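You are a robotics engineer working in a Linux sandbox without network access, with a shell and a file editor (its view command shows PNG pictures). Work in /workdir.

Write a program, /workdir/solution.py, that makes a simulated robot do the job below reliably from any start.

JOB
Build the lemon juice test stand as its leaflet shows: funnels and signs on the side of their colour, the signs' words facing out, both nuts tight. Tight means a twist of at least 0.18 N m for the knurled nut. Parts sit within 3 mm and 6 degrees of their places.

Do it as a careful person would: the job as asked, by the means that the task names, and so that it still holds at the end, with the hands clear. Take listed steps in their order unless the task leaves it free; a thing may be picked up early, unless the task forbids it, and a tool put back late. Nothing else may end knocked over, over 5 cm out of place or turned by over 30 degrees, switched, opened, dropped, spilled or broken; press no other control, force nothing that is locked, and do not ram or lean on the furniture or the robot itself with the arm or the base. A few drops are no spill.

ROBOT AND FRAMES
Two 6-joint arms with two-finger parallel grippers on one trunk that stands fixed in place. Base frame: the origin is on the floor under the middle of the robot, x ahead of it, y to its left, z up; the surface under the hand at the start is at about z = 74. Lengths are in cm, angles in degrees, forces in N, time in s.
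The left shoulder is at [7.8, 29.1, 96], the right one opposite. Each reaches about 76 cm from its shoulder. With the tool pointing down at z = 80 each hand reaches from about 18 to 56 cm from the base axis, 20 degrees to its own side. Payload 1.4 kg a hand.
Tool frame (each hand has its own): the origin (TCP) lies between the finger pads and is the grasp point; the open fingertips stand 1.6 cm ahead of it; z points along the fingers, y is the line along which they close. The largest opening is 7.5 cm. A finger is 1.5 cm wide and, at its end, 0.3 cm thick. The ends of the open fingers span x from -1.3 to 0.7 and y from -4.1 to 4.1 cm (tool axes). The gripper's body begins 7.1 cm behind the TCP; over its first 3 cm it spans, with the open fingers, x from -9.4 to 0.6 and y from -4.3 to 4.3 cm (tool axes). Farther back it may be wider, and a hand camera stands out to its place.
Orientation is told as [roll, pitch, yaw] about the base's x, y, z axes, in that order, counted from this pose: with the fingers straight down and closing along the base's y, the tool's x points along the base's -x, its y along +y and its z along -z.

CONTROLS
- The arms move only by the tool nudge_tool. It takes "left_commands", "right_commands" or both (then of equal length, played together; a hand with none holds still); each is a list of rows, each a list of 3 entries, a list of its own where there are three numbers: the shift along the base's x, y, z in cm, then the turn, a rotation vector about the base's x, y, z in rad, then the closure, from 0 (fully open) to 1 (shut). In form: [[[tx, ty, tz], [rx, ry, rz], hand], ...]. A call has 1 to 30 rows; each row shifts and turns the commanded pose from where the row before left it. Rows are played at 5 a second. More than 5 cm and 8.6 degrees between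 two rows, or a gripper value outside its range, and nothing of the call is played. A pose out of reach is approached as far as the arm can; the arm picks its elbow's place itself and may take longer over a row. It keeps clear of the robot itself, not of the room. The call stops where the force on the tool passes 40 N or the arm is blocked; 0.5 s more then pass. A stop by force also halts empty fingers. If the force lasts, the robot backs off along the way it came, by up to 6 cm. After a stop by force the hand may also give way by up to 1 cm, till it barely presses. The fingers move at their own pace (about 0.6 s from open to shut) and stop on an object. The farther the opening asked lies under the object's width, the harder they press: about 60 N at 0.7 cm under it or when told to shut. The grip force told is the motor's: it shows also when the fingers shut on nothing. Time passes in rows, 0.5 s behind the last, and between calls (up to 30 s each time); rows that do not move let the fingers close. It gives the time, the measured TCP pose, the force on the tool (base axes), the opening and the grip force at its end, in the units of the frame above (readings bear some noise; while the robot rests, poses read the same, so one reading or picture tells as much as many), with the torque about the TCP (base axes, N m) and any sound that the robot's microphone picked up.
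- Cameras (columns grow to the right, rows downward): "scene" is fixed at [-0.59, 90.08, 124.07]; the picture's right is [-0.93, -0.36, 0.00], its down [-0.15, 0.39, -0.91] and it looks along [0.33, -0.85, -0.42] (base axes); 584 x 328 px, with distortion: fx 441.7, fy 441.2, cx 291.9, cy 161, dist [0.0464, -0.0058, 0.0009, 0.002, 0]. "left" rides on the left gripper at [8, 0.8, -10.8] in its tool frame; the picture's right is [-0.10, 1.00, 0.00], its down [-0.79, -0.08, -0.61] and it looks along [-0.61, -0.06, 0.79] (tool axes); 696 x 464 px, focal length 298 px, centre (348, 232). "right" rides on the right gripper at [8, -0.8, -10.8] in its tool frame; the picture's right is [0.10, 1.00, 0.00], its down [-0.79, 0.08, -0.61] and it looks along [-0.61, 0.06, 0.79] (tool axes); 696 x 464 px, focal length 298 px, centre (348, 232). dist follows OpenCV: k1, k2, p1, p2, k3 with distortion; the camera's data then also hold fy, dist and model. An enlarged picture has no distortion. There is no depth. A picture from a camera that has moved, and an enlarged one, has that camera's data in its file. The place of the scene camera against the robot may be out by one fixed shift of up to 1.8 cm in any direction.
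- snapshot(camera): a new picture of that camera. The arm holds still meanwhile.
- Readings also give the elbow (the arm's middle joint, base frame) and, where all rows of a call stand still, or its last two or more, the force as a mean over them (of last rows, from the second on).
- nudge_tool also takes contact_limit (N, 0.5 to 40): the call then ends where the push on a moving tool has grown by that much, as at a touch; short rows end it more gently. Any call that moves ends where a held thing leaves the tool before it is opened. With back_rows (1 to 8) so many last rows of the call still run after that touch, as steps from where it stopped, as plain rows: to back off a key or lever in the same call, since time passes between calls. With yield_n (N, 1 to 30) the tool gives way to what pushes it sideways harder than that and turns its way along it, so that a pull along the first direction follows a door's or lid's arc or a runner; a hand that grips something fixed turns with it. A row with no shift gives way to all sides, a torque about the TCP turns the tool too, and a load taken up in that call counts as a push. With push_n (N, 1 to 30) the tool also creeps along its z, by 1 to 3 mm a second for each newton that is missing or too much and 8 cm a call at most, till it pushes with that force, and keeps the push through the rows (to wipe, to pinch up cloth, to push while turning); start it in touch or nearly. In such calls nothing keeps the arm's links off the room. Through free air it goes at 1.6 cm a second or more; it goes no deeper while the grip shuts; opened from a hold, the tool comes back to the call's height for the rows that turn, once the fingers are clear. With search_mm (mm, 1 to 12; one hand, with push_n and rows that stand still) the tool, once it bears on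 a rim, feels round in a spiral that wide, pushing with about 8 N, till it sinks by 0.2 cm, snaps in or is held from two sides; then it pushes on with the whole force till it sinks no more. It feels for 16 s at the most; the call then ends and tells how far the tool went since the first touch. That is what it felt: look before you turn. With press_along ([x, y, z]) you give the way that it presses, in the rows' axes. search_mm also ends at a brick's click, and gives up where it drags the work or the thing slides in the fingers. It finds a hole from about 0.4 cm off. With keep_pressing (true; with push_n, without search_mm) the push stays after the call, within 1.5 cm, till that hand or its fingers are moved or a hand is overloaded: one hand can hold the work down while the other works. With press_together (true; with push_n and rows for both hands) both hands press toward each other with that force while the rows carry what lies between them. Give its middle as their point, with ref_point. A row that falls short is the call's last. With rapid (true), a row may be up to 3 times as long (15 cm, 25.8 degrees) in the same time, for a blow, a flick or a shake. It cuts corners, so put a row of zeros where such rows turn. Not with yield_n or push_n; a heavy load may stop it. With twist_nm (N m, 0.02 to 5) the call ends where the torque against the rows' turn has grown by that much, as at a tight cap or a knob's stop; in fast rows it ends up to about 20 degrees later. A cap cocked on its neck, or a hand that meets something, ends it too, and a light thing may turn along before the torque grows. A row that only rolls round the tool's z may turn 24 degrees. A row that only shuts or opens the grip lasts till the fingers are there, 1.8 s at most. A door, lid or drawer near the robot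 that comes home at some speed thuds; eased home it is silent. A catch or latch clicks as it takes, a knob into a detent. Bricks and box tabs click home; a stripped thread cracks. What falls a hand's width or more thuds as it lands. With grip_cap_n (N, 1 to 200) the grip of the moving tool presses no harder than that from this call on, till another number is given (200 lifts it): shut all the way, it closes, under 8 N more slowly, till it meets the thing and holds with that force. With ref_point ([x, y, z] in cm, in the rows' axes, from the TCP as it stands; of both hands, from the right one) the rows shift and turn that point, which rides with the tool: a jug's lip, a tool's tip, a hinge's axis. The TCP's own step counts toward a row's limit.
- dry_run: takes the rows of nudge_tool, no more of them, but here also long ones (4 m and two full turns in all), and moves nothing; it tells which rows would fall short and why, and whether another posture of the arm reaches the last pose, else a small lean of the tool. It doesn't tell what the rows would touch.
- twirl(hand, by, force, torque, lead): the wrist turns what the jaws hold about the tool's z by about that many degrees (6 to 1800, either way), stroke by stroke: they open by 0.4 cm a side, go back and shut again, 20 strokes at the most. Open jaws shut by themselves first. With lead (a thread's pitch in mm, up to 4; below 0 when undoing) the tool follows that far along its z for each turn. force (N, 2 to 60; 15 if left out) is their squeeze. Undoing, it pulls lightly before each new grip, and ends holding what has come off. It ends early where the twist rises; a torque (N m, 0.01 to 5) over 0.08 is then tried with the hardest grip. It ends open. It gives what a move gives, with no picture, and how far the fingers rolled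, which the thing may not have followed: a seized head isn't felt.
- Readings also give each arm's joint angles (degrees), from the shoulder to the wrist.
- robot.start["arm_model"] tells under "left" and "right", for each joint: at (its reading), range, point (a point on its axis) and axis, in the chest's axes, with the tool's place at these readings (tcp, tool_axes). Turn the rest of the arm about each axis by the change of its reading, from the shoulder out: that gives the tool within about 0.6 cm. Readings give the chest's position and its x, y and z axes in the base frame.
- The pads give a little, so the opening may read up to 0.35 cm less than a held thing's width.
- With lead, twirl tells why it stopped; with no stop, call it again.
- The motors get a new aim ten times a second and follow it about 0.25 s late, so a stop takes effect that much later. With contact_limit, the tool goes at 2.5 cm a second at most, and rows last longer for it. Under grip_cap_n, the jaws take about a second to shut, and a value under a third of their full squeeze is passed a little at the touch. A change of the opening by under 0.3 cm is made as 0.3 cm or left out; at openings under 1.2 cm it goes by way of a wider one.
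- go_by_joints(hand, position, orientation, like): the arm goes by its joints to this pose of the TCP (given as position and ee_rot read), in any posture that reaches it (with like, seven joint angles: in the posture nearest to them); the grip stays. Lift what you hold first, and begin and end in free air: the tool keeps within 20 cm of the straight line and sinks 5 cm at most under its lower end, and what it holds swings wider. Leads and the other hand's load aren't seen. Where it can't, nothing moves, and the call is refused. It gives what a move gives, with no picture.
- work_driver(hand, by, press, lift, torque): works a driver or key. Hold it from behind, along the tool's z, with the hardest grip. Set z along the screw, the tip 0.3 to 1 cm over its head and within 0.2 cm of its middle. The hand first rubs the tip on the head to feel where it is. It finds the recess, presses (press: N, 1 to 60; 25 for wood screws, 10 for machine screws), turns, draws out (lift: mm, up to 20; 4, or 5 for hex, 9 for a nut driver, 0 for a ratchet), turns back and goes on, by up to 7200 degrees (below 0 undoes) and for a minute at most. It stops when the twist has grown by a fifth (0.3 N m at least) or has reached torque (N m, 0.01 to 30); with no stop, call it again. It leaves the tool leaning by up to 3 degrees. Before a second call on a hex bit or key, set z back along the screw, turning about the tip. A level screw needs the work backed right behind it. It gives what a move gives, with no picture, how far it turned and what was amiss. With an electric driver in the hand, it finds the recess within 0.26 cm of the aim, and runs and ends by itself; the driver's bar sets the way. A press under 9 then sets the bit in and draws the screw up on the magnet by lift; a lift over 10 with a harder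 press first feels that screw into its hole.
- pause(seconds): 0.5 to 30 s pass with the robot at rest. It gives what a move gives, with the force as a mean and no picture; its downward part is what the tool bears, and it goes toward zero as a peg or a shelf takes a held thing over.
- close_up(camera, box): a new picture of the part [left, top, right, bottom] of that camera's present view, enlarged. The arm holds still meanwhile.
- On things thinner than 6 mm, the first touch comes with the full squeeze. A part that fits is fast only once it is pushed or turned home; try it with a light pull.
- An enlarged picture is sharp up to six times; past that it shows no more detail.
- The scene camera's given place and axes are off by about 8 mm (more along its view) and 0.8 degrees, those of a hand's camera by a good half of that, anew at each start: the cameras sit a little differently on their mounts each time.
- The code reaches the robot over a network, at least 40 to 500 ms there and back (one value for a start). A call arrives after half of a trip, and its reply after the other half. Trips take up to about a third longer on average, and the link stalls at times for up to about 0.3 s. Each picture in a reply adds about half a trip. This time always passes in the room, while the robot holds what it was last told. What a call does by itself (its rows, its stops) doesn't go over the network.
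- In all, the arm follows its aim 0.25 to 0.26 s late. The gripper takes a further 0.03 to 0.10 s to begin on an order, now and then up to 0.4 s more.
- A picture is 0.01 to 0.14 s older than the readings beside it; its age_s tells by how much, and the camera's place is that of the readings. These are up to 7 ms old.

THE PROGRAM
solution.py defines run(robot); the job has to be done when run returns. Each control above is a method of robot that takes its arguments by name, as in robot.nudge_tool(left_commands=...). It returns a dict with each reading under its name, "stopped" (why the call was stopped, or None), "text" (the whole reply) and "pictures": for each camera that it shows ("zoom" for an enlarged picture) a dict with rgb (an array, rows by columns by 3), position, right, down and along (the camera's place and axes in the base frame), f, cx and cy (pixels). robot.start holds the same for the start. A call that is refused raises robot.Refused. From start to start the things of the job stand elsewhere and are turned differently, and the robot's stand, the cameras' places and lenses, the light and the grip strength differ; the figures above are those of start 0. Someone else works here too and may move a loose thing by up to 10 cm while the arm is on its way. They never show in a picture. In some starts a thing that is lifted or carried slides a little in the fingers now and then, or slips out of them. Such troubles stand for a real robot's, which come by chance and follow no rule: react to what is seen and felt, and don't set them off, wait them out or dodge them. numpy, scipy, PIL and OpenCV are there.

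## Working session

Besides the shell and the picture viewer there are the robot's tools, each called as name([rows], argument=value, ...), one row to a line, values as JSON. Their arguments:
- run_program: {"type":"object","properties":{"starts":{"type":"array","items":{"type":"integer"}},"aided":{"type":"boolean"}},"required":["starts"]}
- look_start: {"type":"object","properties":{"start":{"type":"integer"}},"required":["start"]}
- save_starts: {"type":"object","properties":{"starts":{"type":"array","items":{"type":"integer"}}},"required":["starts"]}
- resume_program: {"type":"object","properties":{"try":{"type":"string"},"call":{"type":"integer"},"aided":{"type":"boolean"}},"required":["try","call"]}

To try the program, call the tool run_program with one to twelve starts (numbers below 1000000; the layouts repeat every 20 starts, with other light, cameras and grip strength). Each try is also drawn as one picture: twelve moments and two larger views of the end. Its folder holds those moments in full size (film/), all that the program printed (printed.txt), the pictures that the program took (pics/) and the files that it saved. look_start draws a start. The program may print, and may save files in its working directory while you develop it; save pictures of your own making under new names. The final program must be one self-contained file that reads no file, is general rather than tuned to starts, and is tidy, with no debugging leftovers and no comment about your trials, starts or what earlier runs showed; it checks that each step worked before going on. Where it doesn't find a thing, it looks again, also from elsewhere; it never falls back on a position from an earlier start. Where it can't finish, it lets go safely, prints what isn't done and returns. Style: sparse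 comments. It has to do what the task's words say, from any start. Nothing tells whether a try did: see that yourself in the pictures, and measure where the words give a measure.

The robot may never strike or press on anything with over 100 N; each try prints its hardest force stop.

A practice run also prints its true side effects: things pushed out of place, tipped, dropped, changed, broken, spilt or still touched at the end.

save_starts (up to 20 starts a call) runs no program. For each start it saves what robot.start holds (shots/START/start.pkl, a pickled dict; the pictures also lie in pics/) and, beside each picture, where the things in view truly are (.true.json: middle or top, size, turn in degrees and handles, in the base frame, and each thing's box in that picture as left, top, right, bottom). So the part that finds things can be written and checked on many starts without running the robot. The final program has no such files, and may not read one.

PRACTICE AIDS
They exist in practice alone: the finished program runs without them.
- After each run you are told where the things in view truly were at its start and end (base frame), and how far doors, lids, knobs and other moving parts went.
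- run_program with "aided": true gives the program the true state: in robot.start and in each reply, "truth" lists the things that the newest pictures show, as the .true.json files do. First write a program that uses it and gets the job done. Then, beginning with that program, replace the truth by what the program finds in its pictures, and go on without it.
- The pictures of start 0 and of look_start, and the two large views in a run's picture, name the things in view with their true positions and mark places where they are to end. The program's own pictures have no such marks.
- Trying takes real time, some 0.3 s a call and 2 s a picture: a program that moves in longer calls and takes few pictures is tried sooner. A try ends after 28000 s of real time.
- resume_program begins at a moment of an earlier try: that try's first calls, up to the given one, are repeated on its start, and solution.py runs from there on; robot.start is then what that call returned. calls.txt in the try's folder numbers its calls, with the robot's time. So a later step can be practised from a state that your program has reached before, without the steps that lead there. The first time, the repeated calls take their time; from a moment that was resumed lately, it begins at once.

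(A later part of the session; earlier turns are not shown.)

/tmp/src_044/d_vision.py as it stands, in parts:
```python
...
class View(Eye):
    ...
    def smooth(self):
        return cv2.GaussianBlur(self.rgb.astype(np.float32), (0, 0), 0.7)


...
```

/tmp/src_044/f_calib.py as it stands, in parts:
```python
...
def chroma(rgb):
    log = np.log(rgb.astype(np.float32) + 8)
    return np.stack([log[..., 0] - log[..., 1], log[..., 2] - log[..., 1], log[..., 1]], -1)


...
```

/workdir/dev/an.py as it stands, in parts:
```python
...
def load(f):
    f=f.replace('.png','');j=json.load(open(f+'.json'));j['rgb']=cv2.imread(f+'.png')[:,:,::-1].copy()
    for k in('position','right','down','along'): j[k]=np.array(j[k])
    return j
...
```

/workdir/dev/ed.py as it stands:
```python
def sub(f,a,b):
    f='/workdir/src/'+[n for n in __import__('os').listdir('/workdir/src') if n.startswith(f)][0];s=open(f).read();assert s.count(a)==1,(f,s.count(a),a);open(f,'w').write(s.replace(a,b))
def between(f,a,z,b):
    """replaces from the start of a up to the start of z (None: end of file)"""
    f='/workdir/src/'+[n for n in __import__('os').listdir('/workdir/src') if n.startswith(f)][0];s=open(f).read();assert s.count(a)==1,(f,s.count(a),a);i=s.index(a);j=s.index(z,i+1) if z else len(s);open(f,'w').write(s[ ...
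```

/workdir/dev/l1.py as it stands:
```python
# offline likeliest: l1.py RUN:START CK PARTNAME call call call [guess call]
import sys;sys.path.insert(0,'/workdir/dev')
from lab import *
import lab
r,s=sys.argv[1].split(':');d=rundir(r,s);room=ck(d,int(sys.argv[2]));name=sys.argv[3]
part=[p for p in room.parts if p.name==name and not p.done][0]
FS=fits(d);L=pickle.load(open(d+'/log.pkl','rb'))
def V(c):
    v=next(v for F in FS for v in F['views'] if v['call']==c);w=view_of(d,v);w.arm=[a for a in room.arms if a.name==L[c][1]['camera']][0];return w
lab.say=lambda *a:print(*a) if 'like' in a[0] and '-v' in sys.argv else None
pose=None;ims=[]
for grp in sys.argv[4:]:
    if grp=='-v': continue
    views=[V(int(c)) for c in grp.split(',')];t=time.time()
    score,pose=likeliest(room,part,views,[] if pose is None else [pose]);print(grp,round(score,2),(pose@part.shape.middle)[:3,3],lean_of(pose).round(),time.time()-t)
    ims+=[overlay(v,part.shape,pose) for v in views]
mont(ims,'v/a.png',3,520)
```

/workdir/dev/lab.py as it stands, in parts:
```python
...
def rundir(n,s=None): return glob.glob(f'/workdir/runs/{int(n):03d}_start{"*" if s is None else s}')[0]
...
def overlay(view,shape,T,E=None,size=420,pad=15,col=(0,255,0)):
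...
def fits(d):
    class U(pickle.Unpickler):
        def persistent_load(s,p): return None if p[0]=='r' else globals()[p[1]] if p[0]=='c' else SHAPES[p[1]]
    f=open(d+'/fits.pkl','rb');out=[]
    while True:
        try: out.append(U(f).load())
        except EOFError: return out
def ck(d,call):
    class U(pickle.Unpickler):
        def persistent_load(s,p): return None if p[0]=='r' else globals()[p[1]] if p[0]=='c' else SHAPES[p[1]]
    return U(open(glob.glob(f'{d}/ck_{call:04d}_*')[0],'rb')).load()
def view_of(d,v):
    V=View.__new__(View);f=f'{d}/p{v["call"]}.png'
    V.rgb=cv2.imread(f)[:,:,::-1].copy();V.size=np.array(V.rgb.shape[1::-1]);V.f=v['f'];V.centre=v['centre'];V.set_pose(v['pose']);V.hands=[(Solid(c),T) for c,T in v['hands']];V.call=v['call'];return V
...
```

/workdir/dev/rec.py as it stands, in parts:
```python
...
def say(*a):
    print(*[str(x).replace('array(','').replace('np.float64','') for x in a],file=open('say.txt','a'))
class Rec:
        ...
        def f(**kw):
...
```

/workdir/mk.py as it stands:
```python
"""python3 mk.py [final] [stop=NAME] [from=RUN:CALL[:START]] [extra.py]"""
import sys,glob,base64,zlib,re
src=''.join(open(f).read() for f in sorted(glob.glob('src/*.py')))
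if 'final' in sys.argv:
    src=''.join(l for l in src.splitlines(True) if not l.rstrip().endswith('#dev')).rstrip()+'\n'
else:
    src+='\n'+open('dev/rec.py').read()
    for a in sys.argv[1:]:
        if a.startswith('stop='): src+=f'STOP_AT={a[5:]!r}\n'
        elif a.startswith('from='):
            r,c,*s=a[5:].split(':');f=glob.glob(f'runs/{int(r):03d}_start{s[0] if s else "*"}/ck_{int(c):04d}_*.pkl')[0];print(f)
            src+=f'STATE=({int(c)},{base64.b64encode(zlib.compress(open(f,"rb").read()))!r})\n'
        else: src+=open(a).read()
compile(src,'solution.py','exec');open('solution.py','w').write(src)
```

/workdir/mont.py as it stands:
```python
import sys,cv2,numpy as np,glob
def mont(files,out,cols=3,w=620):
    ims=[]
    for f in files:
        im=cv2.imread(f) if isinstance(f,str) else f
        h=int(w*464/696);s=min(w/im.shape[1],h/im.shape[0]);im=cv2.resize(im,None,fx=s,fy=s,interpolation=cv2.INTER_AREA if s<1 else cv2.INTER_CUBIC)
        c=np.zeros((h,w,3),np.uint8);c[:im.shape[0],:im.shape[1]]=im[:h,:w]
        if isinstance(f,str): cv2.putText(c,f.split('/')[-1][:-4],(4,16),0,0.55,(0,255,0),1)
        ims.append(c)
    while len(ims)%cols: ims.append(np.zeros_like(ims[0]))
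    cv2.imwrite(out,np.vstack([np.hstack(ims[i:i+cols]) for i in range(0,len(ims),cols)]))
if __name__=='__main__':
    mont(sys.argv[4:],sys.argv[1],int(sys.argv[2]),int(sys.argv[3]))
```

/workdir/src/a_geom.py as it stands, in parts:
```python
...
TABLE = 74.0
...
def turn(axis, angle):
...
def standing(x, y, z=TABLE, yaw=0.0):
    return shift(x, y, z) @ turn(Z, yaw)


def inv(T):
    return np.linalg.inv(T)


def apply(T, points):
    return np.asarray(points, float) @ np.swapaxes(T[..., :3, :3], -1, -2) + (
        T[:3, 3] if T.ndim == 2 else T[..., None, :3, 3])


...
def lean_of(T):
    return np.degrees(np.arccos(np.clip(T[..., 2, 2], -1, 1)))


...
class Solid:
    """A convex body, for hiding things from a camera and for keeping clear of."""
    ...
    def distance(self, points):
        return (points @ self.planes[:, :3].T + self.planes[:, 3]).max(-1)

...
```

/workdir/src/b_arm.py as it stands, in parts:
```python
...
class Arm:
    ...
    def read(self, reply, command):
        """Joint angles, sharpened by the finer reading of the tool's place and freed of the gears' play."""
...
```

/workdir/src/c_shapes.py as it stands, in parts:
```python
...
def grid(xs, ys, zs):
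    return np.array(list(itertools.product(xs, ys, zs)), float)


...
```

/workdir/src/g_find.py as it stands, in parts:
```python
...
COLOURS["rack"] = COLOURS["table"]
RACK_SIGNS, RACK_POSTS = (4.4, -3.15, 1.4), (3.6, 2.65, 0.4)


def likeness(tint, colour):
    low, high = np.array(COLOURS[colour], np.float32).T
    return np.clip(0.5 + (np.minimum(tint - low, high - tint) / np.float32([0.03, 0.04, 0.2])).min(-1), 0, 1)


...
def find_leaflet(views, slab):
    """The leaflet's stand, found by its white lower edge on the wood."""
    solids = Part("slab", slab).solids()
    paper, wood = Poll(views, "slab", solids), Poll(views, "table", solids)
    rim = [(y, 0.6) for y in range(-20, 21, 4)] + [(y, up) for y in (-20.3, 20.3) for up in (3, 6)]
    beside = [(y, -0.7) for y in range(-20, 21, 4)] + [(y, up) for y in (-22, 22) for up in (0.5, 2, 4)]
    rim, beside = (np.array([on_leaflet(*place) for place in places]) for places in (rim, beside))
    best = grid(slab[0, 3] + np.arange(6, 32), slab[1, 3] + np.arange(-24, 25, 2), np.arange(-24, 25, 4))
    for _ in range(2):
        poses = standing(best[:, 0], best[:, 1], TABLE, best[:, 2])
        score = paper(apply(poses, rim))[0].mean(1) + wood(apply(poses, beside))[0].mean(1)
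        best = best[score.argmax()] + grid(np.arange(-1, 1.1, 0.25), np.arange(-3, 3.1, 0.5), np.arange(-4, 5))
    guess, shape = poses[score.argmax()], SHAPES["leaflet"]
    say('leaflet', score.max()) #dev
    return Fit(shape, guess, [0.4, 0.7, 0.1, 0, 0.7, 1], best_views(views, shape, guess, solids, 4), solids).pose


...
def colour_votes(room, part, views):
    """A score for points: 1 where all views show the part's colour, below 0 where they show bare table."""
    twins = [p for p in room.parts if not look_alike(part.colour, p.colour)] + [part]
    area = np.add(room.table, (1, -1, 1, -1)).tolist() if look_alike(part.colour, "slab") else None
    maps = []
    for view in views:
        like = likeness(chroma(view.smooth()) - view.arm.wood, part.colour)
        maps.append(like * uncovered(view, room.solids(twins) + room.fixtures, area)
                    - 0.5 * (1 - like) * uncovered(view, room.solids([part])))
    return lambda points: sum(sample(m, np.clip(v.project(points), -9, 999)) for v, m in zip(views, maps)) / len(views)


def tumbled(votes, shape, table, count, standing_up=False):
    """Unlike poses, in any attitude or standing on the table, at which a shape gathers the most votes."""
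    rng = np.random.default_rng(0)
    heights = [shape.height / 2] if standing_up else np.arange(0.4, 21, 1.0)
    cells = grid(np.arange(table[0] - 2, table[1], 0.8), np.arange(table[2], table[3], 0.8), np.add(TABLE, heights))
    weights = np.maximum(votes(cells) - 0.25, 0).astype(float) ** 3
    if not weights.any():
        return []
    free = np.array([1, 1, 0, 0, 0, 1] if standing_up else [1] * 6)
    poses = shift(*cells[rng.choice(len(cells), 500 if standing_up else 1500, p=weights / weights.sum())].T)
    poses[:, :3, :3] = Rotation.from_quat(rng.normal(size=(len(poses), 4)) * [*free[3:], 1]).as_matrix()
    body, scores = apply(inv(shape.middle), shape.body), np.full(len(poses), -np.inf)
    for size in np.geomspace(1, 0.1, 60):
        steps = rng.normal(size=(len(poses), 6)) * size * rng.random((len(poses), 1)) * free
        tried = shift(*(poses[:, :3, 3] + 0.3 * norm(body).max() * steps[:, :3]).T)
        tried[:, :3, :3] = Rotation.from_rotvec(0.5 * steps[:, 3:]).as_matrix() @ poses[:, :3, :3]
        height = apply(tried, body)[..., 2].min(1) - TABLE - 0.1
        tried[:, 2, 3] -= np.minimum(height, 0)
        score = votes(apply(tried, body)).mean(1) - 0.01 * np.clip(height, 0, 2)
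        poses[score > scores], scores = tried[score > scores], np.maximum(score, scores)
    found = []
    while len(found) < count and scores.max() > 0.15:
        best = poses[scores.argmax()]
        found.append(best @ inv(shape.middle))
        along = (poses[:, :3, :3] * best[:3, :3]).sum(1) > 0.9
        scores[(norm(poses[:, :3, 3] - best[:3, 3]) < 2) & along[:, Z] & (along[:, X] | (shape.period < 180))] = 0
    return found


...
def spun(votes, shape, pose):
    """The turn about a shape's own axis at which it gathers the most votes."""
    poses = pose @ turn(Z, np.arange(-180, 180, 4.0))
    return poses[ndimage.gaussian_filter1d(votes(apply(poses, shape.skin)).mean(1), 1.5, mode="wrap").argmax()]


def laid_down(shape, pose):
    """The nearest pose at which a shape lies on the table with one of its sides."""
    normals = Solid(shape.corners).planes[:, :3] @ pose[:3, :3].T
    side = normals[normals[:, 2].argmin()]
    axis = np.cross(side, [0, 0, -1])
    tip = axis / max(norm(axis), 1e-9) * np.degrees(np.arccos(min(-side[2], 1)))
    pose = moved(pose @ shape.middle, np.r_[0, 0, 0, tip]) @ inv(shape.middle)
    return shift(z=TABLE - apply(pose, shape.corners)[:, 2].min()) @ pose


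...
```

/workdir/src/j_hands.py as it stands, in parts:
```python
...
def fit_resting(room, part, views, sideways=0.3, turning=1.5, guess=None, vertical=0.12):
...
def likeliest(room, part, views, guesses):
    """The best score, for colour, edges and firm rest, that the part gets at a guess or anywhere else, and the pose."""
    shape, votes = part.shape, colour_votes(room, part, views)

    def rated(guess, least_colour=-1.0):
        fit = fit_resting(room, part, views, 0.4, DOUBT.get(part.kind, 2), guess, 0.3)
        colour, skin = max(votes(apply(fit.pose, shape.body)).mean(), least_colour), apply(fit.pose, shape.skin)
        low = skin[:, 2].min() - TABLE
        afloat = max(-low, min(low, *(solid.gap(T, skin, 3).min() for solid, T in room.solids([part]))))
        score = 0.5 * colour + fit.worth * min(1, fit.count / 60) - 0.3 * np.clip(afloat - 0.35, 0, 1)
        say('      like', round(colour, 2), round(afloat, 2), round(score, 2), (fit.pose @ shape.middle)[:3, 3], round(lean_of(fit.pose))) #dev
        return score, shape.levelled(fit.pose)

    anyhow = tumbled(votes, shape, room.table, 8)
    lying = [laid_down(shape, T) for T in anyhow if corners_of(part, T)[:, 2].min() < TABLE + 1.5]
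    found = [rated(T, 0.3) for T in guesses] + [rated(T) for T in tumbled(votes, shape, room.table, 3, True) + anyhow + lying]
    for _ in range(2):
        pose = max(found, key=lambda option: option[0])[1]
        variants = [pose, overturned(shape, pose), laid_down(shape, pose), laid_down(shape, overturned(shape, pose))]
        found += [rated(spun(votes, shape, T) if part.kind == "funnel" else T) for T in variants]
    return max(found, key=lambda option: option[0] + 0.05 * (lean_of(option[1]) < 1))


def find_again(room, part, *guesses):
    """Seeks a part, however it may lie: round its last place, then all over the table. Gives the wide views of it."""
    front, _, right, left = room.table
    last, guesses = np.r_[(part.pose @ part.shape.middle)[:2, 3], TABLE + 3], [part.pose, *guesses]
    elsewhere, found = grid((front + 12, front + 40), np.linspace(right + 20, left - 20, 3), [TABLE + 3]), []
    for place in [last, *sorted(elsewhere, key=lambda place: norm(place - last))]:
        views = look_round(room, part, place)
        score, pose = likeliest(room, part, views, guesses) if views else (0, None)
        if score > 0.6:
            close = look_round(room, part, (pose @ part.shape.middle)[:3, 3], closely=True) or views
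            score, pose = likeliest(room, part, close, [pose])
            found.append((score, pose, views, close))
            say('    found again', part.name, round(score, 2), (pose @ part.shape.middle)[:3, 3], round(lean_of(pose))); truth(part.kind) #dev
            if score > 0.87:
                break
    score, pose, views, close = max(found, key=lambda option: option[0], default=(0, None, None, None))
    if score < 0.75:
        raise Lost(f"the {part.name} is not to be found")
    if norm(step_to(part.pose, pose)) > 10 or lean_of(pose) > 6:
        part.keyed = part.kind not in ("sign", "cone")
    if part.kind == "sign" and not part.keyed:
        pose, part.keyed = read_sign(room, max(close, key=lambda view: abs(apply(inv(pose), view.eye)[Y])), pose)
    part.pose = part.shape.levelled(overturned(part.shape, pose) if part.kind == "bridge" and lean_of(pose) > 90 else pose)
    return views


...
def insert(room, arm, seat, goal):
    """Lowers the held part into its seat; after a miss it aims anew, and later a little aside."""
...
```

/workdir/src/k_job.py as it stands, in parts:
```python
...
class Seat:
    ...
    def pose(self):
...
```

View /workdir/v/a.png

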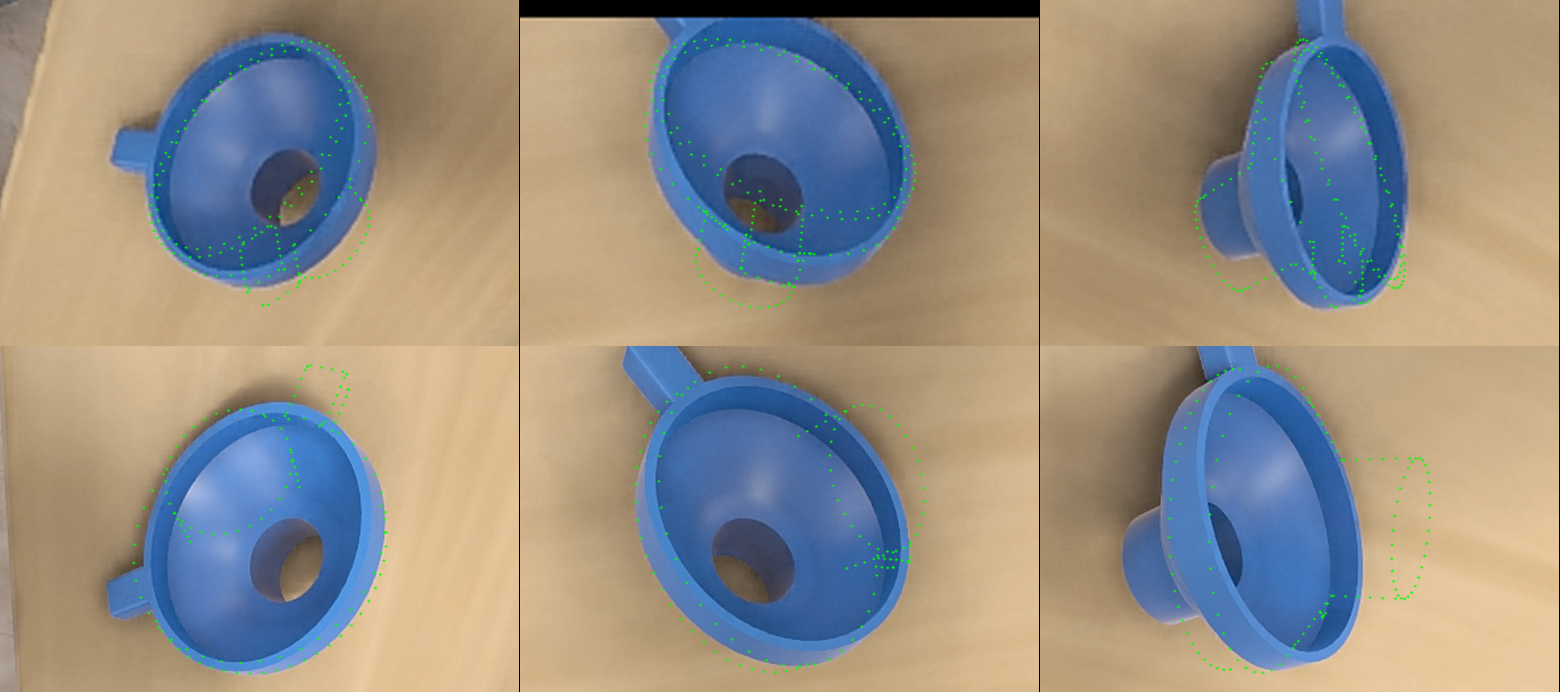

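```bash
cd /workdir && sed -n 108,136p src/c_shapes.py | cut -c1-200; cat > dev/l2.py <<'E'
import sys;sys.path.insert(0,'/workdir/dev')
from lab import *
import lab
d=rundir(48,110);room=ck(d,962);part=[p for p in room.parts if p.name=='blue funnel'][0]
FS=fits(d);L=pickle.load(open(d+'/log.pkl','rb'))
def V(c):
    v=next(v for F in FS for v in F['views'] if v['call']==c);w=view_of(d,v);w.arm=[a for a in room.arms if a.name==L[c][1]['camera']][0];return w
F=max([F for F in FS if F['views'][0]['call']==1001],key=lambda F:F['match']);print(F['match'])
shape=part.shape
for calls in ((1001,1003,1005),(995,997,999)):
    views=[V(c) for c in calls];votes=colour_votes(room,part,views)
    T=spun(votes,shape,F['pose']);f=fit_resting(room,part,views,.4,2,T,.3);print(f.match,f.weakest,f.worth,votes(apply(f.pose,shape.body)).mean(),(f.pose@shape.middle)[:3,3],lean_of(f.pose),apply(f.pose,shape.skin)[:,2].min())
    print(np.sort(votes(apply(f.pose,shape.body))))
    if calls[0]==1001: ims=[overlay(v,shape,f.pose) for v in views]
mont(ims,'v/a.png',3,520)
E
python3 dev/l2.py
```

```text
    nut = Shape(
        [drum((0.9, 0), (0.9, 0.4)), drum((1.22, 0.4), (1.22, NUT_TOP))],
        [circle(1.21, NUT_TOP, 36), circle(0.341, NUT_TOP, 20), circle(1.24, 0.39, 36), circle(0.341, 0, 20), circle(0.91, 0, 26)],
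        np.vstack([ring(0.8, NUT_TOP, 8), ring(0.6, 0.5, 4)]), [(1.24, 0.4, 1.24, NUT_TOP)])
    funnel = Shape(
        [drum((1.83, 0), (1.83, 2.34)), drum((1.83, 2.34), (4.25, 4.19), (4.25, FUNNEL_TOP)),
         block((-0.7, 0.7), (-6.1, -4.1), (4.34, 5.33))],
        [circle(4.25, FUNNEL_TOP, 56), circle(3.935, FUNNEL_TOP, 40), circle(4.25, 4.19, 40), circle(1.83, 0, 32),
         frame(0.697, 0.95, 5.33, (4, 6), 0, -5.15), frame(0.697, 0.95, 4.34, (4, 6), 0, -5.15),
         uprights(0.697, 0, 4.34, 5.33, 2, 0, -6.1)],
        ring(3.4, 5.0, 14), [(1.83, 0, 1.83, 2.34), (1.83, 2.34, 4.25, 4.19)], 360)
    sieve = Shape(
        [drum((3.4, 0), (3.8, 1)), drum((4.3, 1.0), (4.3, 1.3)), block((-0.66, 0.66), (-0.66, 0.66), (1, 3.0))],
        [circle(4.3, 1.3, 56), circle(3.54, 1.3, 40), circle(4.3, 1.0, 30), frame(0.503, 0.503, 3.2, (4, 4)),
         frame(0.664, 0.664, 3.0, (3, 3)), uprights(0.664, 0.664, 1.3, 3.0, 6)],
        np.vstack([ring(3.9, 1.3, 12), ring(1.8, 0.5, 6)]), period=90)
    ribs = np.stack([ring(r, z, 12) for r, z in CONE_RIB], 1)
    socket = Shape([block((-2, 2), (-2, 2), (0, 1))], [frame(0.69, 0.69, 0, (8, 8))], None)
    cone = Shape(
        [Solid(np.vstack([*ribs, ring(2.4, 0, 24)]))],
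        [circle(2.395, 0, 72)] + [edge(a, b, 2 if a[2] < 3 else 1, 0.25) for rib in ribs for a, b in zip(rib, rib[1:])],
        np.vstack([ring(1.6, 1, 6), ring(1.3, 3, 6), ring(0.3, 4.6, 2)]), period=90)
    rack = Shape(
        [block((-8.5, 8.5), (-5, 5), (0, 2.4))], [frame(8.5, 5, 2.4, (20, 12)), frame(8.5, 5, 0, (20, 12))],
        grid([0], [0], [2.4]), period=360)
    board = [on_leaflet(y, up) for y, up in ((-21, 0), (21, 0), (21, 29.7), (-21, 29.7))]
    leaflet = Shape(
        [Solid(board + [(x, y, 0) for x in (0, 17) for y in (-21, 21)])],
        [edge(board[i - 1], board[i], 30, 0.03) for i in range(4)], None, period=360)
0.3924842725655071Traceback (most recent call last):
  File "/workdir/dev/l2.py", line 12, in <module>
    T=spun(votes,shape,F['pose']);f=fit_resting(room,part,views,.4,2,T,.3);print(f.match,f.weakest,f.worth,votes(apply(f.pose,shape.body)).mean(),(f.pose@shape.middle)[:3,3],lean_of(f.pose),apply(f.pose,shape.skin)[:,2].min())
                                    ~~~~~~~~~~~^^^^^^^^^^^^^^^^^^^^^^^^^^^
  File "/workdir/src/j_hands.py", line 26, in fit_resting
    say('    see', part.name, round(fit.match, 2), round(fit.weakest, 2), fit.count, step_to(guess, fit.pose)) #dev
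    ^^^
NameError: name 'say' is not defined
```

```bash
cd /workdir && sed -i 's/^import lab$/import lab;lab.say=lambda *a:None/' dev/l2.py && python3 dev/l2.py
```

```text
0.3924842725655071
0.4814631594422857 0.30460350921180196 0.6284990272172126 0.8713885 [31.98 14.95 76.8 ] 58.341896264256185 73.84449615054548
[0.   0.   0.   0.   0.   0.   0.45 0.5  0.5  0.84 0.99 1.   1.   1.   1.   1.   1.   1.   1.   1.   1.   1.   1.   1.   1.   1.   1.   1.   1.   1.   1.   1.   1.   1.   1.   1.   1.   1.   1.
 1.   1.   1.   1.   1.   1.   1.   1.   1.   1.   1.   1.   1.   1.   1.   1.   1.   1.   1.   1.   1.  ]
0.5360042291594443 0.18801798152976323 0.6030629694015546 0.76990634 [32.11 14.93 76.9 ] 58.997848323895255 73.94778450375085
[-0.5  -0.35  0.    0.    0.    0.    0.    0.07  0.11  0.2   0.35  0.5   0.5   0.53  0.58  0.59  0.83  0.85  0.94  1.    1.    1.    1.    1.    1.    1.    1.    1.    1.    1.    1.    1.    1.
  1.    1.    1.    1.    1.    1.    1.    1.    1.    1.    1.    1.    1.    1.    1.    1.    1.    1.    1.    1.    1.    1.    1.    1.    1.    1.    1.  ]
```

View /workdir/v/a.png

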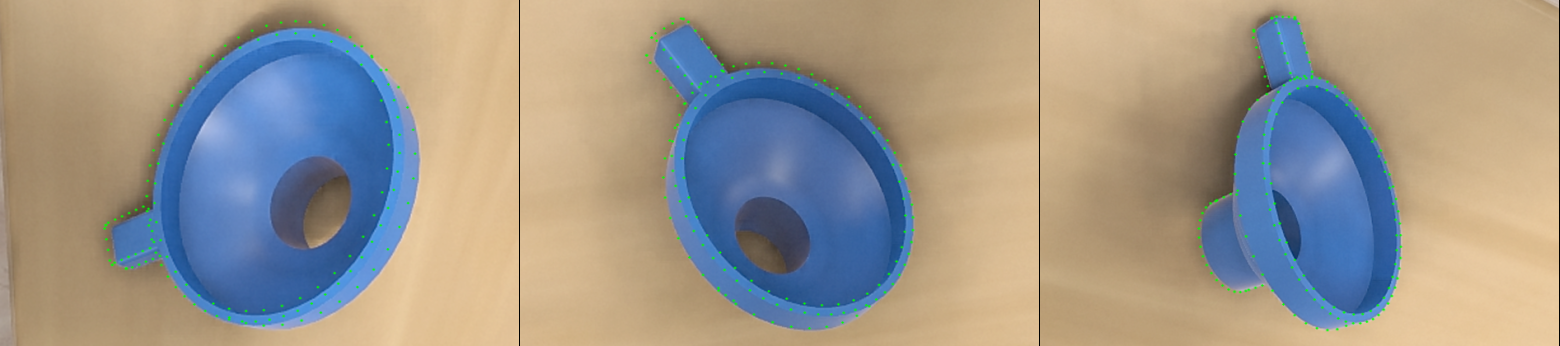

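```bash
cd /workdir && sed -n 1,162p src/a_geom.py | sed -n '/^def shift/,$p' | head -150
```

```text
def shift(x=0.0, y=0.0, z=0.0):
    p = np.stack(np.broadcast_arrays(x, y, z), -1)
    T = np.tile(np.eye(4), p.shape[:-1] + (1, 1))
    T[..., :3, 3] = p
    return T


def standing(x, y, z=TABLE, yaw=0.0):
    return shift(x, y, z) @ turn(Z, yaw)


def inv(T):
    return np.linalg.inv(T)


def apply(T, points):
    return np.asarray(points, float) @ np.swapaxes(T[..., :3, :3], -1, -2) + (
        T[:3, 3] if T.ndim == 2 else T[..., None, :3, 3])


def moved(T, step):
    """T shifted by step[:3] and turned about its own origin by step[3:], in base axes."""
    step = np.asarray(step, float)
    out = np.tile(T, step.shape[:-1] + (1, 1))
    out[..., :3, :3] = Rotation.from_rotvec(np.radians(step[..., 3:])).as_matrix() @ T[:3, :3]
    out[..., :3, 3] += step[..., :3]
    return out


def step_to(A, B):
    way = B[..., :3, 3] - A[..., :3, 3]
    spin = Rotation.from_matrix((B[..., :3, :3] @ np.swapaxes(A[..., :3, :3], -1, -2)).reshape(-1, 3, 3))
    return np.concatenate([way, np.degrees(spin.as_rotvec()).reshape(way.shape)], -1)


def norm(v):
    return np.linalg.norm(v, axis=-1)


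def wrap(angle, period=360.0):
    return (angle + period / 2) % period - period / 2


def yaw_of(T):
    return np.degrees(np.arctan2(T[..., 1, 0], T[..., 0, 0]))


def lean_of(T):
    return np.degrees(np.arccos(np.clip(T[..., 2, 2], -1, 1)))


def upright(T):
    return standing(*T[:3, 3], yaw_of(T))


def pointing(heading, tilt):
    """Tool pointing down, its tip swung forward by tilt along the heading."""
    return turn(Z, heading) @ turn(Y, 180 - np.asarray(tilt, float))


def ring(r, z, n=16, x=0.0, y=0.0):
    a = np.linspace(0, 2 * np.pi, n, endpoint=False)
    return np.stack([x + r * np.cos(a), y + r * np.sin(a), np.full(n, float(z))], 1)


class Solid:
    """A convex body, for hiding things from a camera and for keeping clear of."""

    def __init__(self, corners):
        self.corners = np.asarray(corners, float)
        hull = ConvexHull(self.corners)
        self.planes = np.unique(hull.equations.round(4), axis=0)
        self.middle = self.corners.mean(0)
        self.radius = norm(self.corners - self.middle).max()

    def distance(self, points):
        return (points @ self.planes[:, :3].T + self.planes[:, 3]).max(-1)

    def gap(self, T, points, reach):
        """How far the points are from the body at the pose T, counted up to the reach."""
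        near = norm(points - apply(T, self.middle)) < self.radius + reach
        gaps = np.full(near.shape, np.inf)
        gaps[near] = self.distance(apply(inv(T), points[near]))
        return np.minimum(gaps, reach)

    def hides(self, eye, points, slack):
        at_eye = self.planes[:, :3] @ eye + self.planes[:, 3] - slack
        rate = (points - eye) @ self.planes[:, :3].T
        t = -at_eye / np.where(np.abs(rate) < 1e-9, 1e-9, rate)
        enter = np.where(rate < 0, t, 0).max(-1)
        leave = np.where(rate >= 0, t, 1).min(-1)
        return enter < np.minimum(leave, 1)

    def skin(self, spacing):
        low, high = self.corners.min(0), self.corners.max(0)
        axes = [np.linspace(a, b, int((b - a) / spacing) + 2) for a, b in zip(low, high)]
        grid = np.stack(np.meshgrid(*axes), -1).reshape(-1, 3)
        d = self.distance(grid)
        return np.concatenate([grid[(d < 1e-3) & (d > -0.6 * spacing)], self.corners])


def block(xs, ys, zs):
    return Solid(list(itertools.product(xs, ys, zs)))


def drum(*profile):
    return Solid(np.concatenate([ring(r, z) for r, z in profile]))
```

```bash
cd /workdir && python3 - <<'E'
exec(open('/workdir/dev/ed.py').read())
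between('g_', 'def tumbled(', '    body, scores = apply(inv(shape.middle), shape.body)', '''def any_attitudes(count):
    poses = np.tile(np.eye(4), (count, 1, 1))
    poses[:, :3, :3] = Rotation.random(count, random_state=0).as_matrix()
    return poses


def tumbled(votes, shape, table, count, rests=None):
    """Unlike poses, in any attitude or resting on the table in one of the given ways, at which a shape gathers the most votes."""
    rng, tries = np.random.default_rng(0), 1500
    if rests is None:
        poses, free, heights = any_attitudes(tries), np.ones(6), TABLE + np.arange(0.4, 21, 1.0)
    else:
        poses, free = turn(Z, rng.uniform(0, 360, tries)) @ rng.choice(rests, tries) @ shape.middle, np.array([1, 1, 0, 0, 0, 1])
        heights = [poses[:, 2, 3].mean()]
    cells = grid(np.arange(table[0] - 2, table[1], 0.8), np.arange(table[2], table[3], 0.8), heights)
    weights = np.maximum(votes(cells) - 0.25, 0).astype(float) ** 3
    if not weights.any():
        return []
    poses[:, :3, 3] = np.where(free[:3], rng.choice(cells, tries, p=weights / weights.sum()), poses[:, :3, 3])
''')
between('g_', 'def laid_down(', '    side = normals[', '''def laid_down(shape, pose):
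    """The nearest pose at which a shape lies firmly on the table."""
    hull = Solid(apply(inv(shape.middle), shape.corners))
    firm = hull.distance(-hull.planes[:, :3] * hull.planes[:, 3:]) < 0.05
    normals = hull.planes[firm, :3] @ pose[:3, :3].T
''')
sub('g_', '''        like = likeness(chroma(view.smooth()) - view.arm.wood, part.colour)
        maps.append(like *''', '''        like = likeness(chroma(view.smooth()) - view.arm.wood, part.colour)
        if part.kind == "funnel":
            like = np.maximum(like, ndimage.binary_fill_holes(like > 0.5))
        maps.append(like *''')
between('j_', '    anyhow = tumbled(', '    for _ in range(2):\n        pose = max(found', '''    found = [rated(T, 0.3) for T in guesses]
    for count, rests in ((3, [standing(0, 0)]), (8, [laid_down(shape, T) for T in any_attitudes(100)]), (8, None)):
        found += [rated(T) for T in tumbled(votes, shape, room.table, count, rests)]
''')
E
sed -n '/^def any_att/,/^LEGIBLE/p' src/g_find.py; python3 dev/l1.py 48:110 962 "blue funnel" 995,997,999 1001,1003,1005 -v | cut -c1-150
```

```text
def any_attitudes(count):
    poses = np.tile(np.eye(4), (count, 1, 1))
    poses[:, :3, :3] = Rotation.random(count, random_state=0).as_matrix()
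    return poses


def tumbled(votes, shape, table, count, rests=None):
    """Unlike poses, in any attitude or resting on the table in one of the given ways, at which a shape gathers the most votes."""
    rng, tries = np.random.default_rng(0), 1500
    if rests is None:
        poses, free, heights = any_attitudes(tries), np.ones(6), TABLE + np.arange(0.4, 21, 1.0)
    else:
        poses, free = turn(Z, rng.uniform(0, 360, tries)) @ rng.choice(rests, tries) @ shape.middle, np.array([1, 1, 0, 0, 0, 1])
        heights = [poses[:, 2, 3].mean()]
    cells = grid(np.arange(table[0] - 2, table[1], 0.8), np.arange(table[2], table[3], 0.8), heights)
    weights = np.maximum(votes(cells) - 0.25, 0).astype(float) ** 3
    if not weights.any():
        return []
    poses[:, :3, 3] = np.where(free[:3], rng.choice(cells, tries, p=weights / weights.sum()), poses[:, :3, 3])
    body, scores = apply(inv(shape.middle), shape.body), np.full(len(poses), -np.inf)
    for size in np.geomspace(1, 0.1, 60):
        steps = rng.normal(size=(len(poses), 6)) * size * rng.random((len(poses), 1)) * free
        tried = shift(*(poses[:, :3, 3] + 0.3 * norm(body).max() * steps[:, :3]).T)
        tried[:, :3, :3] = Rotation.from_rotvec(0.5 * steps[:, 3:]).as_matrix() @ poses[:, :3, :3]
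        height = apply(tried, body)[..., 2].min(1) - TABLE - 0.1
        tried[:, 2, 3] -= np.minimum(height, 0)
        score = votes(apply(tried, body)).mean(1) - 0.01 * np.clip(height, 0, 2)
        poses[score > scores], scores = tried[score > scores], np.maximum(score, scores)
    found = []
    while len(found) < count and scores.max() > 0.15:
        best = poses[scores.argmax()]
        found.append(best @ inv(shape.middle))
        along = (poses[:, :3, :3] * best[:3, :3]).sum(1) > 0.9
        scores[(norm(poses[:, :3, 3] - best[:3, 3]) < 2) & along[:, Z] & (along[:, X] | (shape.period < 180))] = 0
    return found


def overturned(shape, pose):
    return pose @ shape.middle @ turn(X, 180) @ inv(shape.middle)


def spun(votes, shape, pose):
    """The turn about a shape's own axis at which it gathers the most votes."""
    poses = pose @ turn(Z, np.arange(-180, 180, 4.0))
    return poses[ndimage.gaussian_filter1d(votes(apply(poses, shape.skin)).mean(1), 1.5, mode="wrap").argmax()]


def laid_down(shape, pose):
    """The nearest pose at which a shape lies firmly on the table."""
    hull = Solid(apply(inv(shape.middle), shape.corners))
    firm = hull.distance(-hull.planes[:, :3] * hull.planes[:, 3:]) < 0.05
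    normals = hull.planes[firm, :3] @ pose[:3, :3].T
    side = normals[normals[:, 2].argmin()]
    axis = np.cross(side, [0, 0, -1])
    tip = axis / max(norm(axis), 1e-9) * np.degrees(np.arccos(min(-side[2], 1)))
    pose = moved(pose @ shape.middle, np.r_[0, 0, 0, tip]) @ inv(shape.middle)
    return shift(z=TABLE - apply(pose, shape.corners)[:, 2].min()) @ pose


LEGIBLE = 0.07
      like 0.73 0.7 0.63 [30.55 15.82 76.  ] 0
      like 0.7 0.46 0.62 [30.87 15.56 76.24] 0
      like 0.69 0.62 0.65 [30.9  15.5  76.09] 0
      like 0.98 0.12 0.83 [30.9  16.33 76.81] 61
      like 0.94 0.01 0.78 [30.5  15.41 76.91] 61
      like 0.93 0.45 0.74 [30.29 15.   77.36] 61
      like 0.94 0.07 1.33 [32.12 14.94 76.88] 59
      like 0.93 0.13 0.8 [30.19 15.07 77.14] 46
      like 0.88 0.69 0.74 [30.02 16.68 76.48] 46
      like 0.84 0.44 0.77 [30.02 17.32 76.64] 53
      like 0.82 0.11 0.78 [30.   16.78 76.95] 53
      like 0.94 0.04 0.87 [31.84 14.56 77.73] 77
      like 0.85 0.07 0.82 [30.07 17.07 77.14] 66
      like 0.97 0.6 0.81 [32.2  15.02 77.29] 79
      like 0.95 0.45 0.71 [30.87 15.18 76.67] 63
      like 0.97 0.39 0.85 [31.52 14.8  77.63] 83
      like 0.95 0.74 0.64 [30.63 15.94 76.46] 65
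      like 0.95 0.57 0.71 [30.63 15.84 76.55] 51
      like 0.92 0.37 0.79 [31.67 16.68 77.38] 77
      like 0.94 0.05 1.34 [32.12 14.94 76.89] 59
      like 0.83 3.52 0.47 [30.92 16.29 76.82] 132
      like 0.94 0.05 1.34 [32.12 14.94 76.9 ] 59
      like 0.85 0.09 0.8 [31.9  15.12 76.96] 175
      like 0.94 0.05 1.34 [32.12 14.94 76.9 ] 59
      like 0.83 3.77 0.47 [31.   16.24 76.68] 128
      like 0.94 0.03 1.31 [32.11 14.93 76.92] 59
      like 0.85 0.12 0.8 [31.88 15.15 76.96] 175
995,997,999 1.34 [32.12 14.94 76.9 ] 59.0 14.160614728927612
      like 0.99 0.17 1.12 [31.98 14.96 76.79] 58
      like 0.83 0.51 0.69 [30.86 15.67 76.2 ] 0
      like 0.72 0.53 0.52 [30.86 15.66 76.17] 0
      like 0.73 0.62 0.56 [30.82 15.66 76.09] 0
      like 0.99 0.16 1.12 [31.98 14.96 76.8 ] 58
      like 0.92 0.22 0.68 [30.01 16.14 77.  ] 66
      like 0.98 0.06 0.69 [30.47 15.55 76.84] 60
      like 0.9 0.44 0.66 [30.07 15.16 76.8 ] 37
      like 0.95 0.05 0.69 [30.13 15.39 77.08] 49
      like 0.96 0.06 0.7 [30.22 14.99 76.85] 60
      like 0.93 0.29 0.68 [30.3  15.12 77.22] 59
      like 0.85 0.43 0.61 [30.03 15.57 77.35] 60
      like 0.97 0.3 0.76 [31.3  14.62 77.79] 85
      like 0.98 0.36 0.75 [31.78 15.07 77.61] 81
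      like 0.88 0.62 0.61 [30.19 17.31 76.55] 65
      like 0.94 0.26 0.69 [30.35 15.28 76.96] 45
      like 0.89 0.55 0.6 [31.03 15.14 76.91] 70
      like 0.97 0.81 0.53 [31.68 16.41 76.98] 78
      like 0.97 0.03 0.72 [31.4  15.8  79.37] 149
      like 0.94 0.39 0.75 [30.12 16.64 77.36] 76
      like 0.99 0.18 1.12 [31.99 14.96 76.78] 58
      like 0.89 4.09 0.43 [30.94 15.87 76.55] 119
      like 0.99 0.16 1.12 [31.98 14.96 76.8 ] 58
      like 0.83 0.03 0.66 [31.98 14.94 76.71] 179
      like 0.99 0.18 1.12 [31.99 14.96 76.78] 58
      like 0.89 4.09 0.43 [30.94 15.87 76.55] 119
      like 0.99 0.16 1.12 [31.98 14.96 76.8 ] 58
      like 0.83 0.03 0.66 [31.98 14.94 76.71] 179
1001,1003,1005 1.12 [31.98 14.96 76.79] 58.0 11.168323516845703
```

```bash
cd /workdir && python3 - <<'E'
exec(open('/workdir/dev/ed.py').read())
sub('g_', "Rotation.random(count, random_state=0).as_matrix()", "Rotation.from_quat(DICE.normal(size=(count, 4))).as_matrix()")
sub('g_', "    rng, tries = np.random.default_rng(0), 1500\n", "    tries = 1500\n")
sub('g_', "turn(Z, rng.uniform(0, 360, tries)) @ rng.choice(rests, tries)", "turn(Z, DICE.uniform(0, 360, tries)) @ DICE.choice(rests, tries)")
sub('g_', "rng.choice(cells, tries,", "DICE.choice(cells, tries,")
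sub('g_', "steps = rng.normal(size=(len(poses), 6)) * size * rng.random((len(poses), 1)) * free", "steps = DICE.normal(size=(tries, 6)) * size * DICE.random((tries, 1)) * free")
sub('g_', "np.full(len(poses), -np.inf)", "np.full(tries, -np.inf)")
sub('g_', "RACK_SIGNS, RACK_POSTS = (4.4, -3.15, 1.4), (3.6, 2.65, 0.4)\n", "RACK_SIGNS, RACK_POSTS = (4.4, -3.15, 1.4), (3.6, 2.65, 0.4)\nDICE = np.random.default_rng(0)\n")
sub('j_', "(8, [laid_down(shape, T) for T in any_attitudes(100)]), (8, None)", "(12, [laid_down(shape, T) for T in any_attitudes(100)]), (8, None)")
sub('j_', "            if score > 0.87:", "            if score > 0.95:")
E
cat > dev/l3.py <<'E'
# regression of likeliest over all recorded finds
import sys;sys.path.insert(0,'/workdir/dev')
from lab import *
import lab,re
lab.say=lambda *a:None
for d in sys.argv[1:]:
    txt=open(d+'/say.txt').read()
    if 'found again' not in txt: continue
    FS=fits(d);L=pickle.load(open(d+'/log.pkl','rb'));cks=sorted(int(f.split('ck_')[1][:4]) for f in glob.glob(d+'/ck_*'))
    groups={}
    for F in FS:
        if len(F['views'])==3 and F['views'][0]['call']>cks[0] and F['views'][2]['call']-F['views'][0]['call']>=4: groups.setdefault((F['kind'],tuple(v['call'] for v in F['views'])),[]).append(F)
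    n=0
    for (kind,calls),G in groups.items():
        if len(G)<8 or L[calls[0]][0]!='snapshot' or n>=3: continue
        n+=1;room=ck(d,max(c for c in cks if c<calls[0]));old=max(G,key=lambda F:F['match']+.5*F['weakest'])
        cand=[p for p in room.parts if p.kind==kind and not p.done] or [p for p in room.parts if p.kind==kind]
        views=[]
        for v in G[0]['views']:
            w=view_of(d,v);w.arm=[a for a in room.arms if a.name==L[v['call']][1]['camera']][0];views.append(w)
        for part in cand[:2]:
            t=time.time();score,pose=likeliest(room,part,views,[])
            print(d[5:],calls[0],part.name,round(score,2),(pose@part.shape.middle)[:3,3],lean_of(pose).round(),'old',round(old['match'],2),(old['pose']@part.shape.middle)[:3,3],lean_of(old['pose']).round(),round(time.time()-t),flush=True)
            if kind not in('sign','funnel'): break
E
(timeout 560 python3 dev/l3.py runs/047_start* > v/l3a.txt 2>&1 &) ; timeout 560 python3 dev/l3.py runs/048_start110 runs/048_start119 runs/044_start{65,74,66,70} > v/l3b.txt 2>&1; sleep 60; cat v/l3a.txt v/l3b.txt
```

```text
Traceback (most recent call last):
  File "/workdir/dev/l3.py", line 16, in <module>
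    n+=1;room=ck(d,max(c for c in cks if c<calls[0]));old=max(G,key=lambda F:F['match']+.5*F['weakest'])
                                                          ~~~^^^^^^^^^^^^^^^^^^^^^^^^^^^^^^^^^^^^^^^^^^^
  File "/workdir/dev/l3.py", line 16, in <lambda>
    n+=1;room=ck(d,max(c for c in cks if c<calls[0]));old=max(G,key=lambda F:F['match']+.5*F['weakest'])
                                                                                           ~^^^^^^^^^^^
KeyError: 'weakest'
Traceback (most recent call last):
  File "/workdir/dev/l3.py", line 16, in <module>
    n+=1;room=ck(d,max(c for c in cks if c<calls[0]));old=max(G,key=lambda F:F['match']+.5*F['weakest'])
                                                          ~~~^^^^^^^^^^^^^^^^^^^^^^^^^^^^^^^^^^^^^^^^^^^
  File "/workdir/dev/l3.py", line 16, in <lambda>
    n+=1;room=ck(d,max(c for c in cks if c<calls[0]));old=max(G,key=lambda F:F['match']+.5*F['weakest'])
                                                                                           ~^^^^^^^^^^^
KeyError: 'weakest'
```

```bash
cd /workdir && sed -i "s/+.5\*F\['weakest'\]//" dev/l3.py && (timeout 500 python3 dev/l3.py runs/047_start* > v/l3a.txt 2>&1 &) ; timeout 500 python3 dev/l3.py runs/048_start110 runs/048_start119 runs/044_start{65,74,66,70} > v/l3b.txt 2>&1; sleep 70; cat v/l3a.txt v/l3b.txt
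```

```text
047_start80 719 blue funnel 1.32 [ 67.01 -36.8   76.63] 0.0 old 0.59 [ 67.05 -36.81  76.63] 1.0 14
047_start84 131 glass 1.03 [39.85 38.74 77.65] 0.0 old 0.6 [39.85 38.73 77.64] 0.0 11
047_start84 323 bridge 1.21 [32.68 15.52 74.47] 0.0 old 0.72 [32.68 15.53 74.46] 180.0 15
047_start84 329 bridge 1.24 [32.65 15.46 74.6 ] 0.0 old 0.72 [32.65 15.47 74.59] 180.0 14
047_start87 185 glass 1.22 [46.84 37.92 77.81] 0.0 old 0.59 [46.83 37.92 77.82] 0.0 14
047_start88 853 sieve 1.48 [ 48.2  -28.27  75.34] 0.0 old 0.82 [ 48.39 -15.31  74.7 ] 179.0 11
047_start88 897 sieve 1.62 [36.03  0.01 75.01] 179.0 old 0.82 [36.02  0.01 75.02] 178.0 13
047_start88 913 sieve 1.56 [40.72 -6.93 75.94] 0.0 old 0.78 [40.73 -6.92 75.94] 0.0 12
047_start89 165 blue sign 1.68 [50.3  17.85 77.24] 0.0 old 0.87 [50.17 17.79 77.23] 3.0 11
047_start91 603 nut 1.68 [45.42 31.33 74.77] 0.0 old 0.81 [45.41 31.33 74.78] 0.0 11
047_start91 644 nut 1.63 [35.23 -5.52 75.04] 0.0 old 0.78 [35.27 -5.46 75.06] 0.0 11
047_start91 1001 sieve 1.18 [ 46.7  -45.66  75.79] 0.0 old 0.83 [ 50.95 -23.23  74.98] 178.0 9
047_start93 54 red sign 1.31 [59.99 33.95 77.  ] 0.0 old 0.71 [59.99 33.95 77.1 ] 179.0 13
047_start93 54 blue sign 1.36 [59.25 24.9  77.4 ] 92.0 old 0.71 [59.99 33.95 77.1 ] 179.0 13
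047_start93 69 red sign 1.32 [59.85 33.96 77.15] 0.0 old 0.75 [59.85 33.96 77.15] 0.0 12
047_start93 69 blue sign 1.4 [59.18 25.34 77.53] 0.0 old 0.75 [59.85 33.96 77.15] 0.0 11
047_start93 84 red sign 1.52 [59.66 34.06 77.54] 0.0 old 0.87 [59.67 34.06 77.53] 0.0 11
048_start110 355 nut 1.36 [28.31 19.68 74.93] 0.0 old 0.67 [28.31 19.69 74.92] 3.0 11
048_start110 995 blue funnel 1.34 [32.12 14.94 76.9 ] 59.0 old 0.52 [32.12 14.93 77.02] 60.0 14
048_start110 1007 blue funnel 1.28 [32.02 15.03 77.  ] 58.0 old 0.36 [32.36 14.42 77.08] 67.0 14
048_start119 147 glass 1.12 [39.22 38.77 77.74] 0.0 old 0.58 [39.22 38.76 77.67] 0.0 13
048_start119 983 cone 1.34 [35.6  -6.73 76.77] 0.0 old 0.62 [35.61 -6.71 76.76] 1.0 13
044_start65 181 glass 1.02 [33.03 31.1  77.82] 0.0 old 0.5 [43.59 29.35 75.93] 87.0 15
044_start74 222 glass 1.16 [31.97 21.89 76.  ] 88.0 old 0.58 [31.97 21.89 76.  ] 88.0 13
044_start66 297 bridge 1.68 [34.87 -0.38 74.74] 0.0 old 0.91 [34.87 -0.38 74.74] 0.0 14
044_start66 303 bridge 1.47 [34.75 -0.35 74.84] 0.0 old 0.82 [34.75 -0.35 74.84] 180.0 12
044_start66 621 nut 1.06 [50.65  7.86 88.3 ] 0.0 old 0.56 [50.78  7.79 88.3 ] 0.0 8
044_start70 861 sieve 1.67 [ 43.64 -27.78  75.29] 0.0 old 0.84 [ 43.63 -27.79  74.71] 179.0 12
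```

```bash
cd /workdir && python3 mk.py && python3 dev/mock.py 0 2>&1 | tail -3
```

```text
TypeError: <lambda>() takes 2 positional arguments but 3 were given

layout 0 sim 33 calls 23 cpu 3
```

```bash
cd /workdir && python3 dev/mock.py 0 2>&1 | tail -20; sed -n 1,60p dev/mock.py | cut -c1-200
```

```text
    try: look_ahead(room);build(room)
                          ~~~~~^^^^^^
  File "/workdir/src/k_job.py", line 246, in build
    fill(room, seat)
    ~~~~^^^^^^^^^^^^
  File "/workdir/dev/mock.py", line 45, in fill
    _f(room,seat);p=seat.part;y=yaw_of(seat.pose());p.pose=standing(*seat.pose()[:3,3],y+(round((yaw_of(p.pose)-y)/p.shape.period)*p.shape.period if p.shape.period else 0))
    ~~^^^^^^^^^^^
  File "/workdir/src/k_job.py", line 207, in fill
    if step_on(room, part, goals, seat):
       ~~~~~~~^^^^^^^^^^^^^^^^^^^^^^^^^
  File "/workdir/src/k_job.py", line 122, in step_on
    pick(room, arm, part, grasp)
    ~~~~^^^^^^^^^^^^^^^^^^^^^^^^
  File "/workdir/src/j_hands.py", line 153, in pick
    pose, read = read_sign(room, view, pose)
                 ~~~~~~~~~^^^^^^^^^^^^^^^^^^
TypeError: <lambda>() takes 2 positional arguments but 3 were given

layout 0 sim 33 calls 23 cpu 3
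"""control-flow smoke test: ideal arms with dry friction, vision that confirms every guess"""
exec(open('/tmp/t5.py').read().split("if __name__")[0])
import traceback
VERB='-v' in sys.argv
def say(*a):
    if VERB or not str(a[0]).startswith('  ') or 'TROUBLE' in str(a[0]): print(*[str(x).replace('array(','').replace('np.float64','') for x in a],flush=True)
truth=lambda *a:None
checkpoint=lambda *a:None
class Mock:
    Refused=KeyError
    def __init__(s,start):
        s.start=start;s.t=0;s.log=[];s.cmd={};s.q={};s.w={'left':7.5,'right':7.5};s.hint=4;s.turns=0
        for n in('left','right'):
            a=Arm(s,n);s.cmd[n]=a.pose_read();s.q[n]=a.q
    def reply(s,stopped=None):
        r=dict(stopped=stopped,text='',time_s=s.t);s.log.append(0)
        if stopped: s.cmd={n:forward(k,s.q[n]) for n,k in(('left',1),('right',-1))}
        for n,side in(('left',1),('right',-1)):
            q=s.q[n];T=forward(side,q);k=-side
            r[n+'_position']=T[:3,3];r[n+'_ee_rot']=Rotation.from_matrix((T@turn(Y,180))[:3,:3]).as_euler('xyz',degrees=True)
            r[n+'_joint angles']=[k*q[0],q[1],0,q[2],q[3],k*q[4]+90,k*q[5]];r[n+'_grip_width']=s.w[n];r[n+'_torque']=[0,0,.1+.5*(s.turns>12)];r[n+'_contact_force']=[0,0,0]
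        return r
    def nudge_tool(s,left_commands=None,right_commands=None,**k):
        for n,side,rows in(('left',1,left_commands),('right',-1,right_commands)):
            for t,r,c in rows or[]:
                assert norm(np.array(t))<=5 and np.degrees(norm(np.array(r)))<=8.6 and len(rows)<=30
                s.cmd[n]=moved(s.cmd[n],np.r_[t,np.degrees(r)]);c_=inverse(side,s.cmd[n]);assert np.isfinite(c_).all()
                f,g=loading(s.q[n]);s.q[n]=np.clip(s.q[n],c_-g-f,c_-g+f);s.w[n]=7.5*(1-c) if c<1 else (s.w[n] if getattr(s,'c'+n,0)==1 else s.hint);setattr(s,'c'+n,c)
        s.t+=.5+.2*len(left_commands or right_commands)
        if 'twist_nm' in k: s.turns+=1
        return s.reply('torque' if 'twist_nm' in k and s.turns>12 else None)
    def go_by_joints(s,**k): return s.reply()
    def pic(s,name):
        r=s.reply();r['pictures']={name:dict(rgb=np.zeros((464,696,3),np.uint8),f=298,cx=348,cy=232)};return r
    def snapshot(s,camera): return s.pic(camera)
    def close_up(s,camera,box): return s.pic('zoom')
class Fit:
    def __init__(s,shape,guess,spread,views,others=(),search=True): s.pose=guess;s.good=True;s.match=s.weakest=.9;s.match=np.random.choice([.2,.9]) if shape is SHAPES['socket'] else .9;s.count=99;s.wo
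slab_in=lambda v:None
read_sign=lambda v,T:(T,True)
_c=close_on
def close_on(arm,part,grasp,*a): arm.robot.hint=grasp.width-.05;return _c(arm,part,grasp,*a)
_f=fill
def fill(room,seat):
    _f(room,seat);p=seat.part;y=yaw_of(seat.pose());p.pose=standing(*seat.pose()[:3,3],y+(round((yaw_of(p.pose)-y)/p.shape.period)*p.shape.period if p.shape.period else 0))
_s=screw_on
def screw_on(room,seat): room.robot.turns=0;room.robot.hint=2.5;return _s(room,seat)
if __name__=='__main__':
  for i in [int(a) for a in sys.argv[1:] if a.isdigit()]:
    room=setup(i);room.robot=m=Mock(room.robot.start)
    for a in room.arms: a.robot=m;a.wood=np.zeros(3)
    K=[a[2:].split(',') for a in sys.argv if a.startswith('k=')]
    if K: room.seats=[s for s in room.seats if s.kind in K[0]]
    t=time.time()
    try: look_ahead(room);build(room)
    except Exception: print(traceback.format_exc()[-900:])
    print('layout',i,'sim',round(m.t),'calls',len(m.log),'cpu',round(time.time()-t))
```

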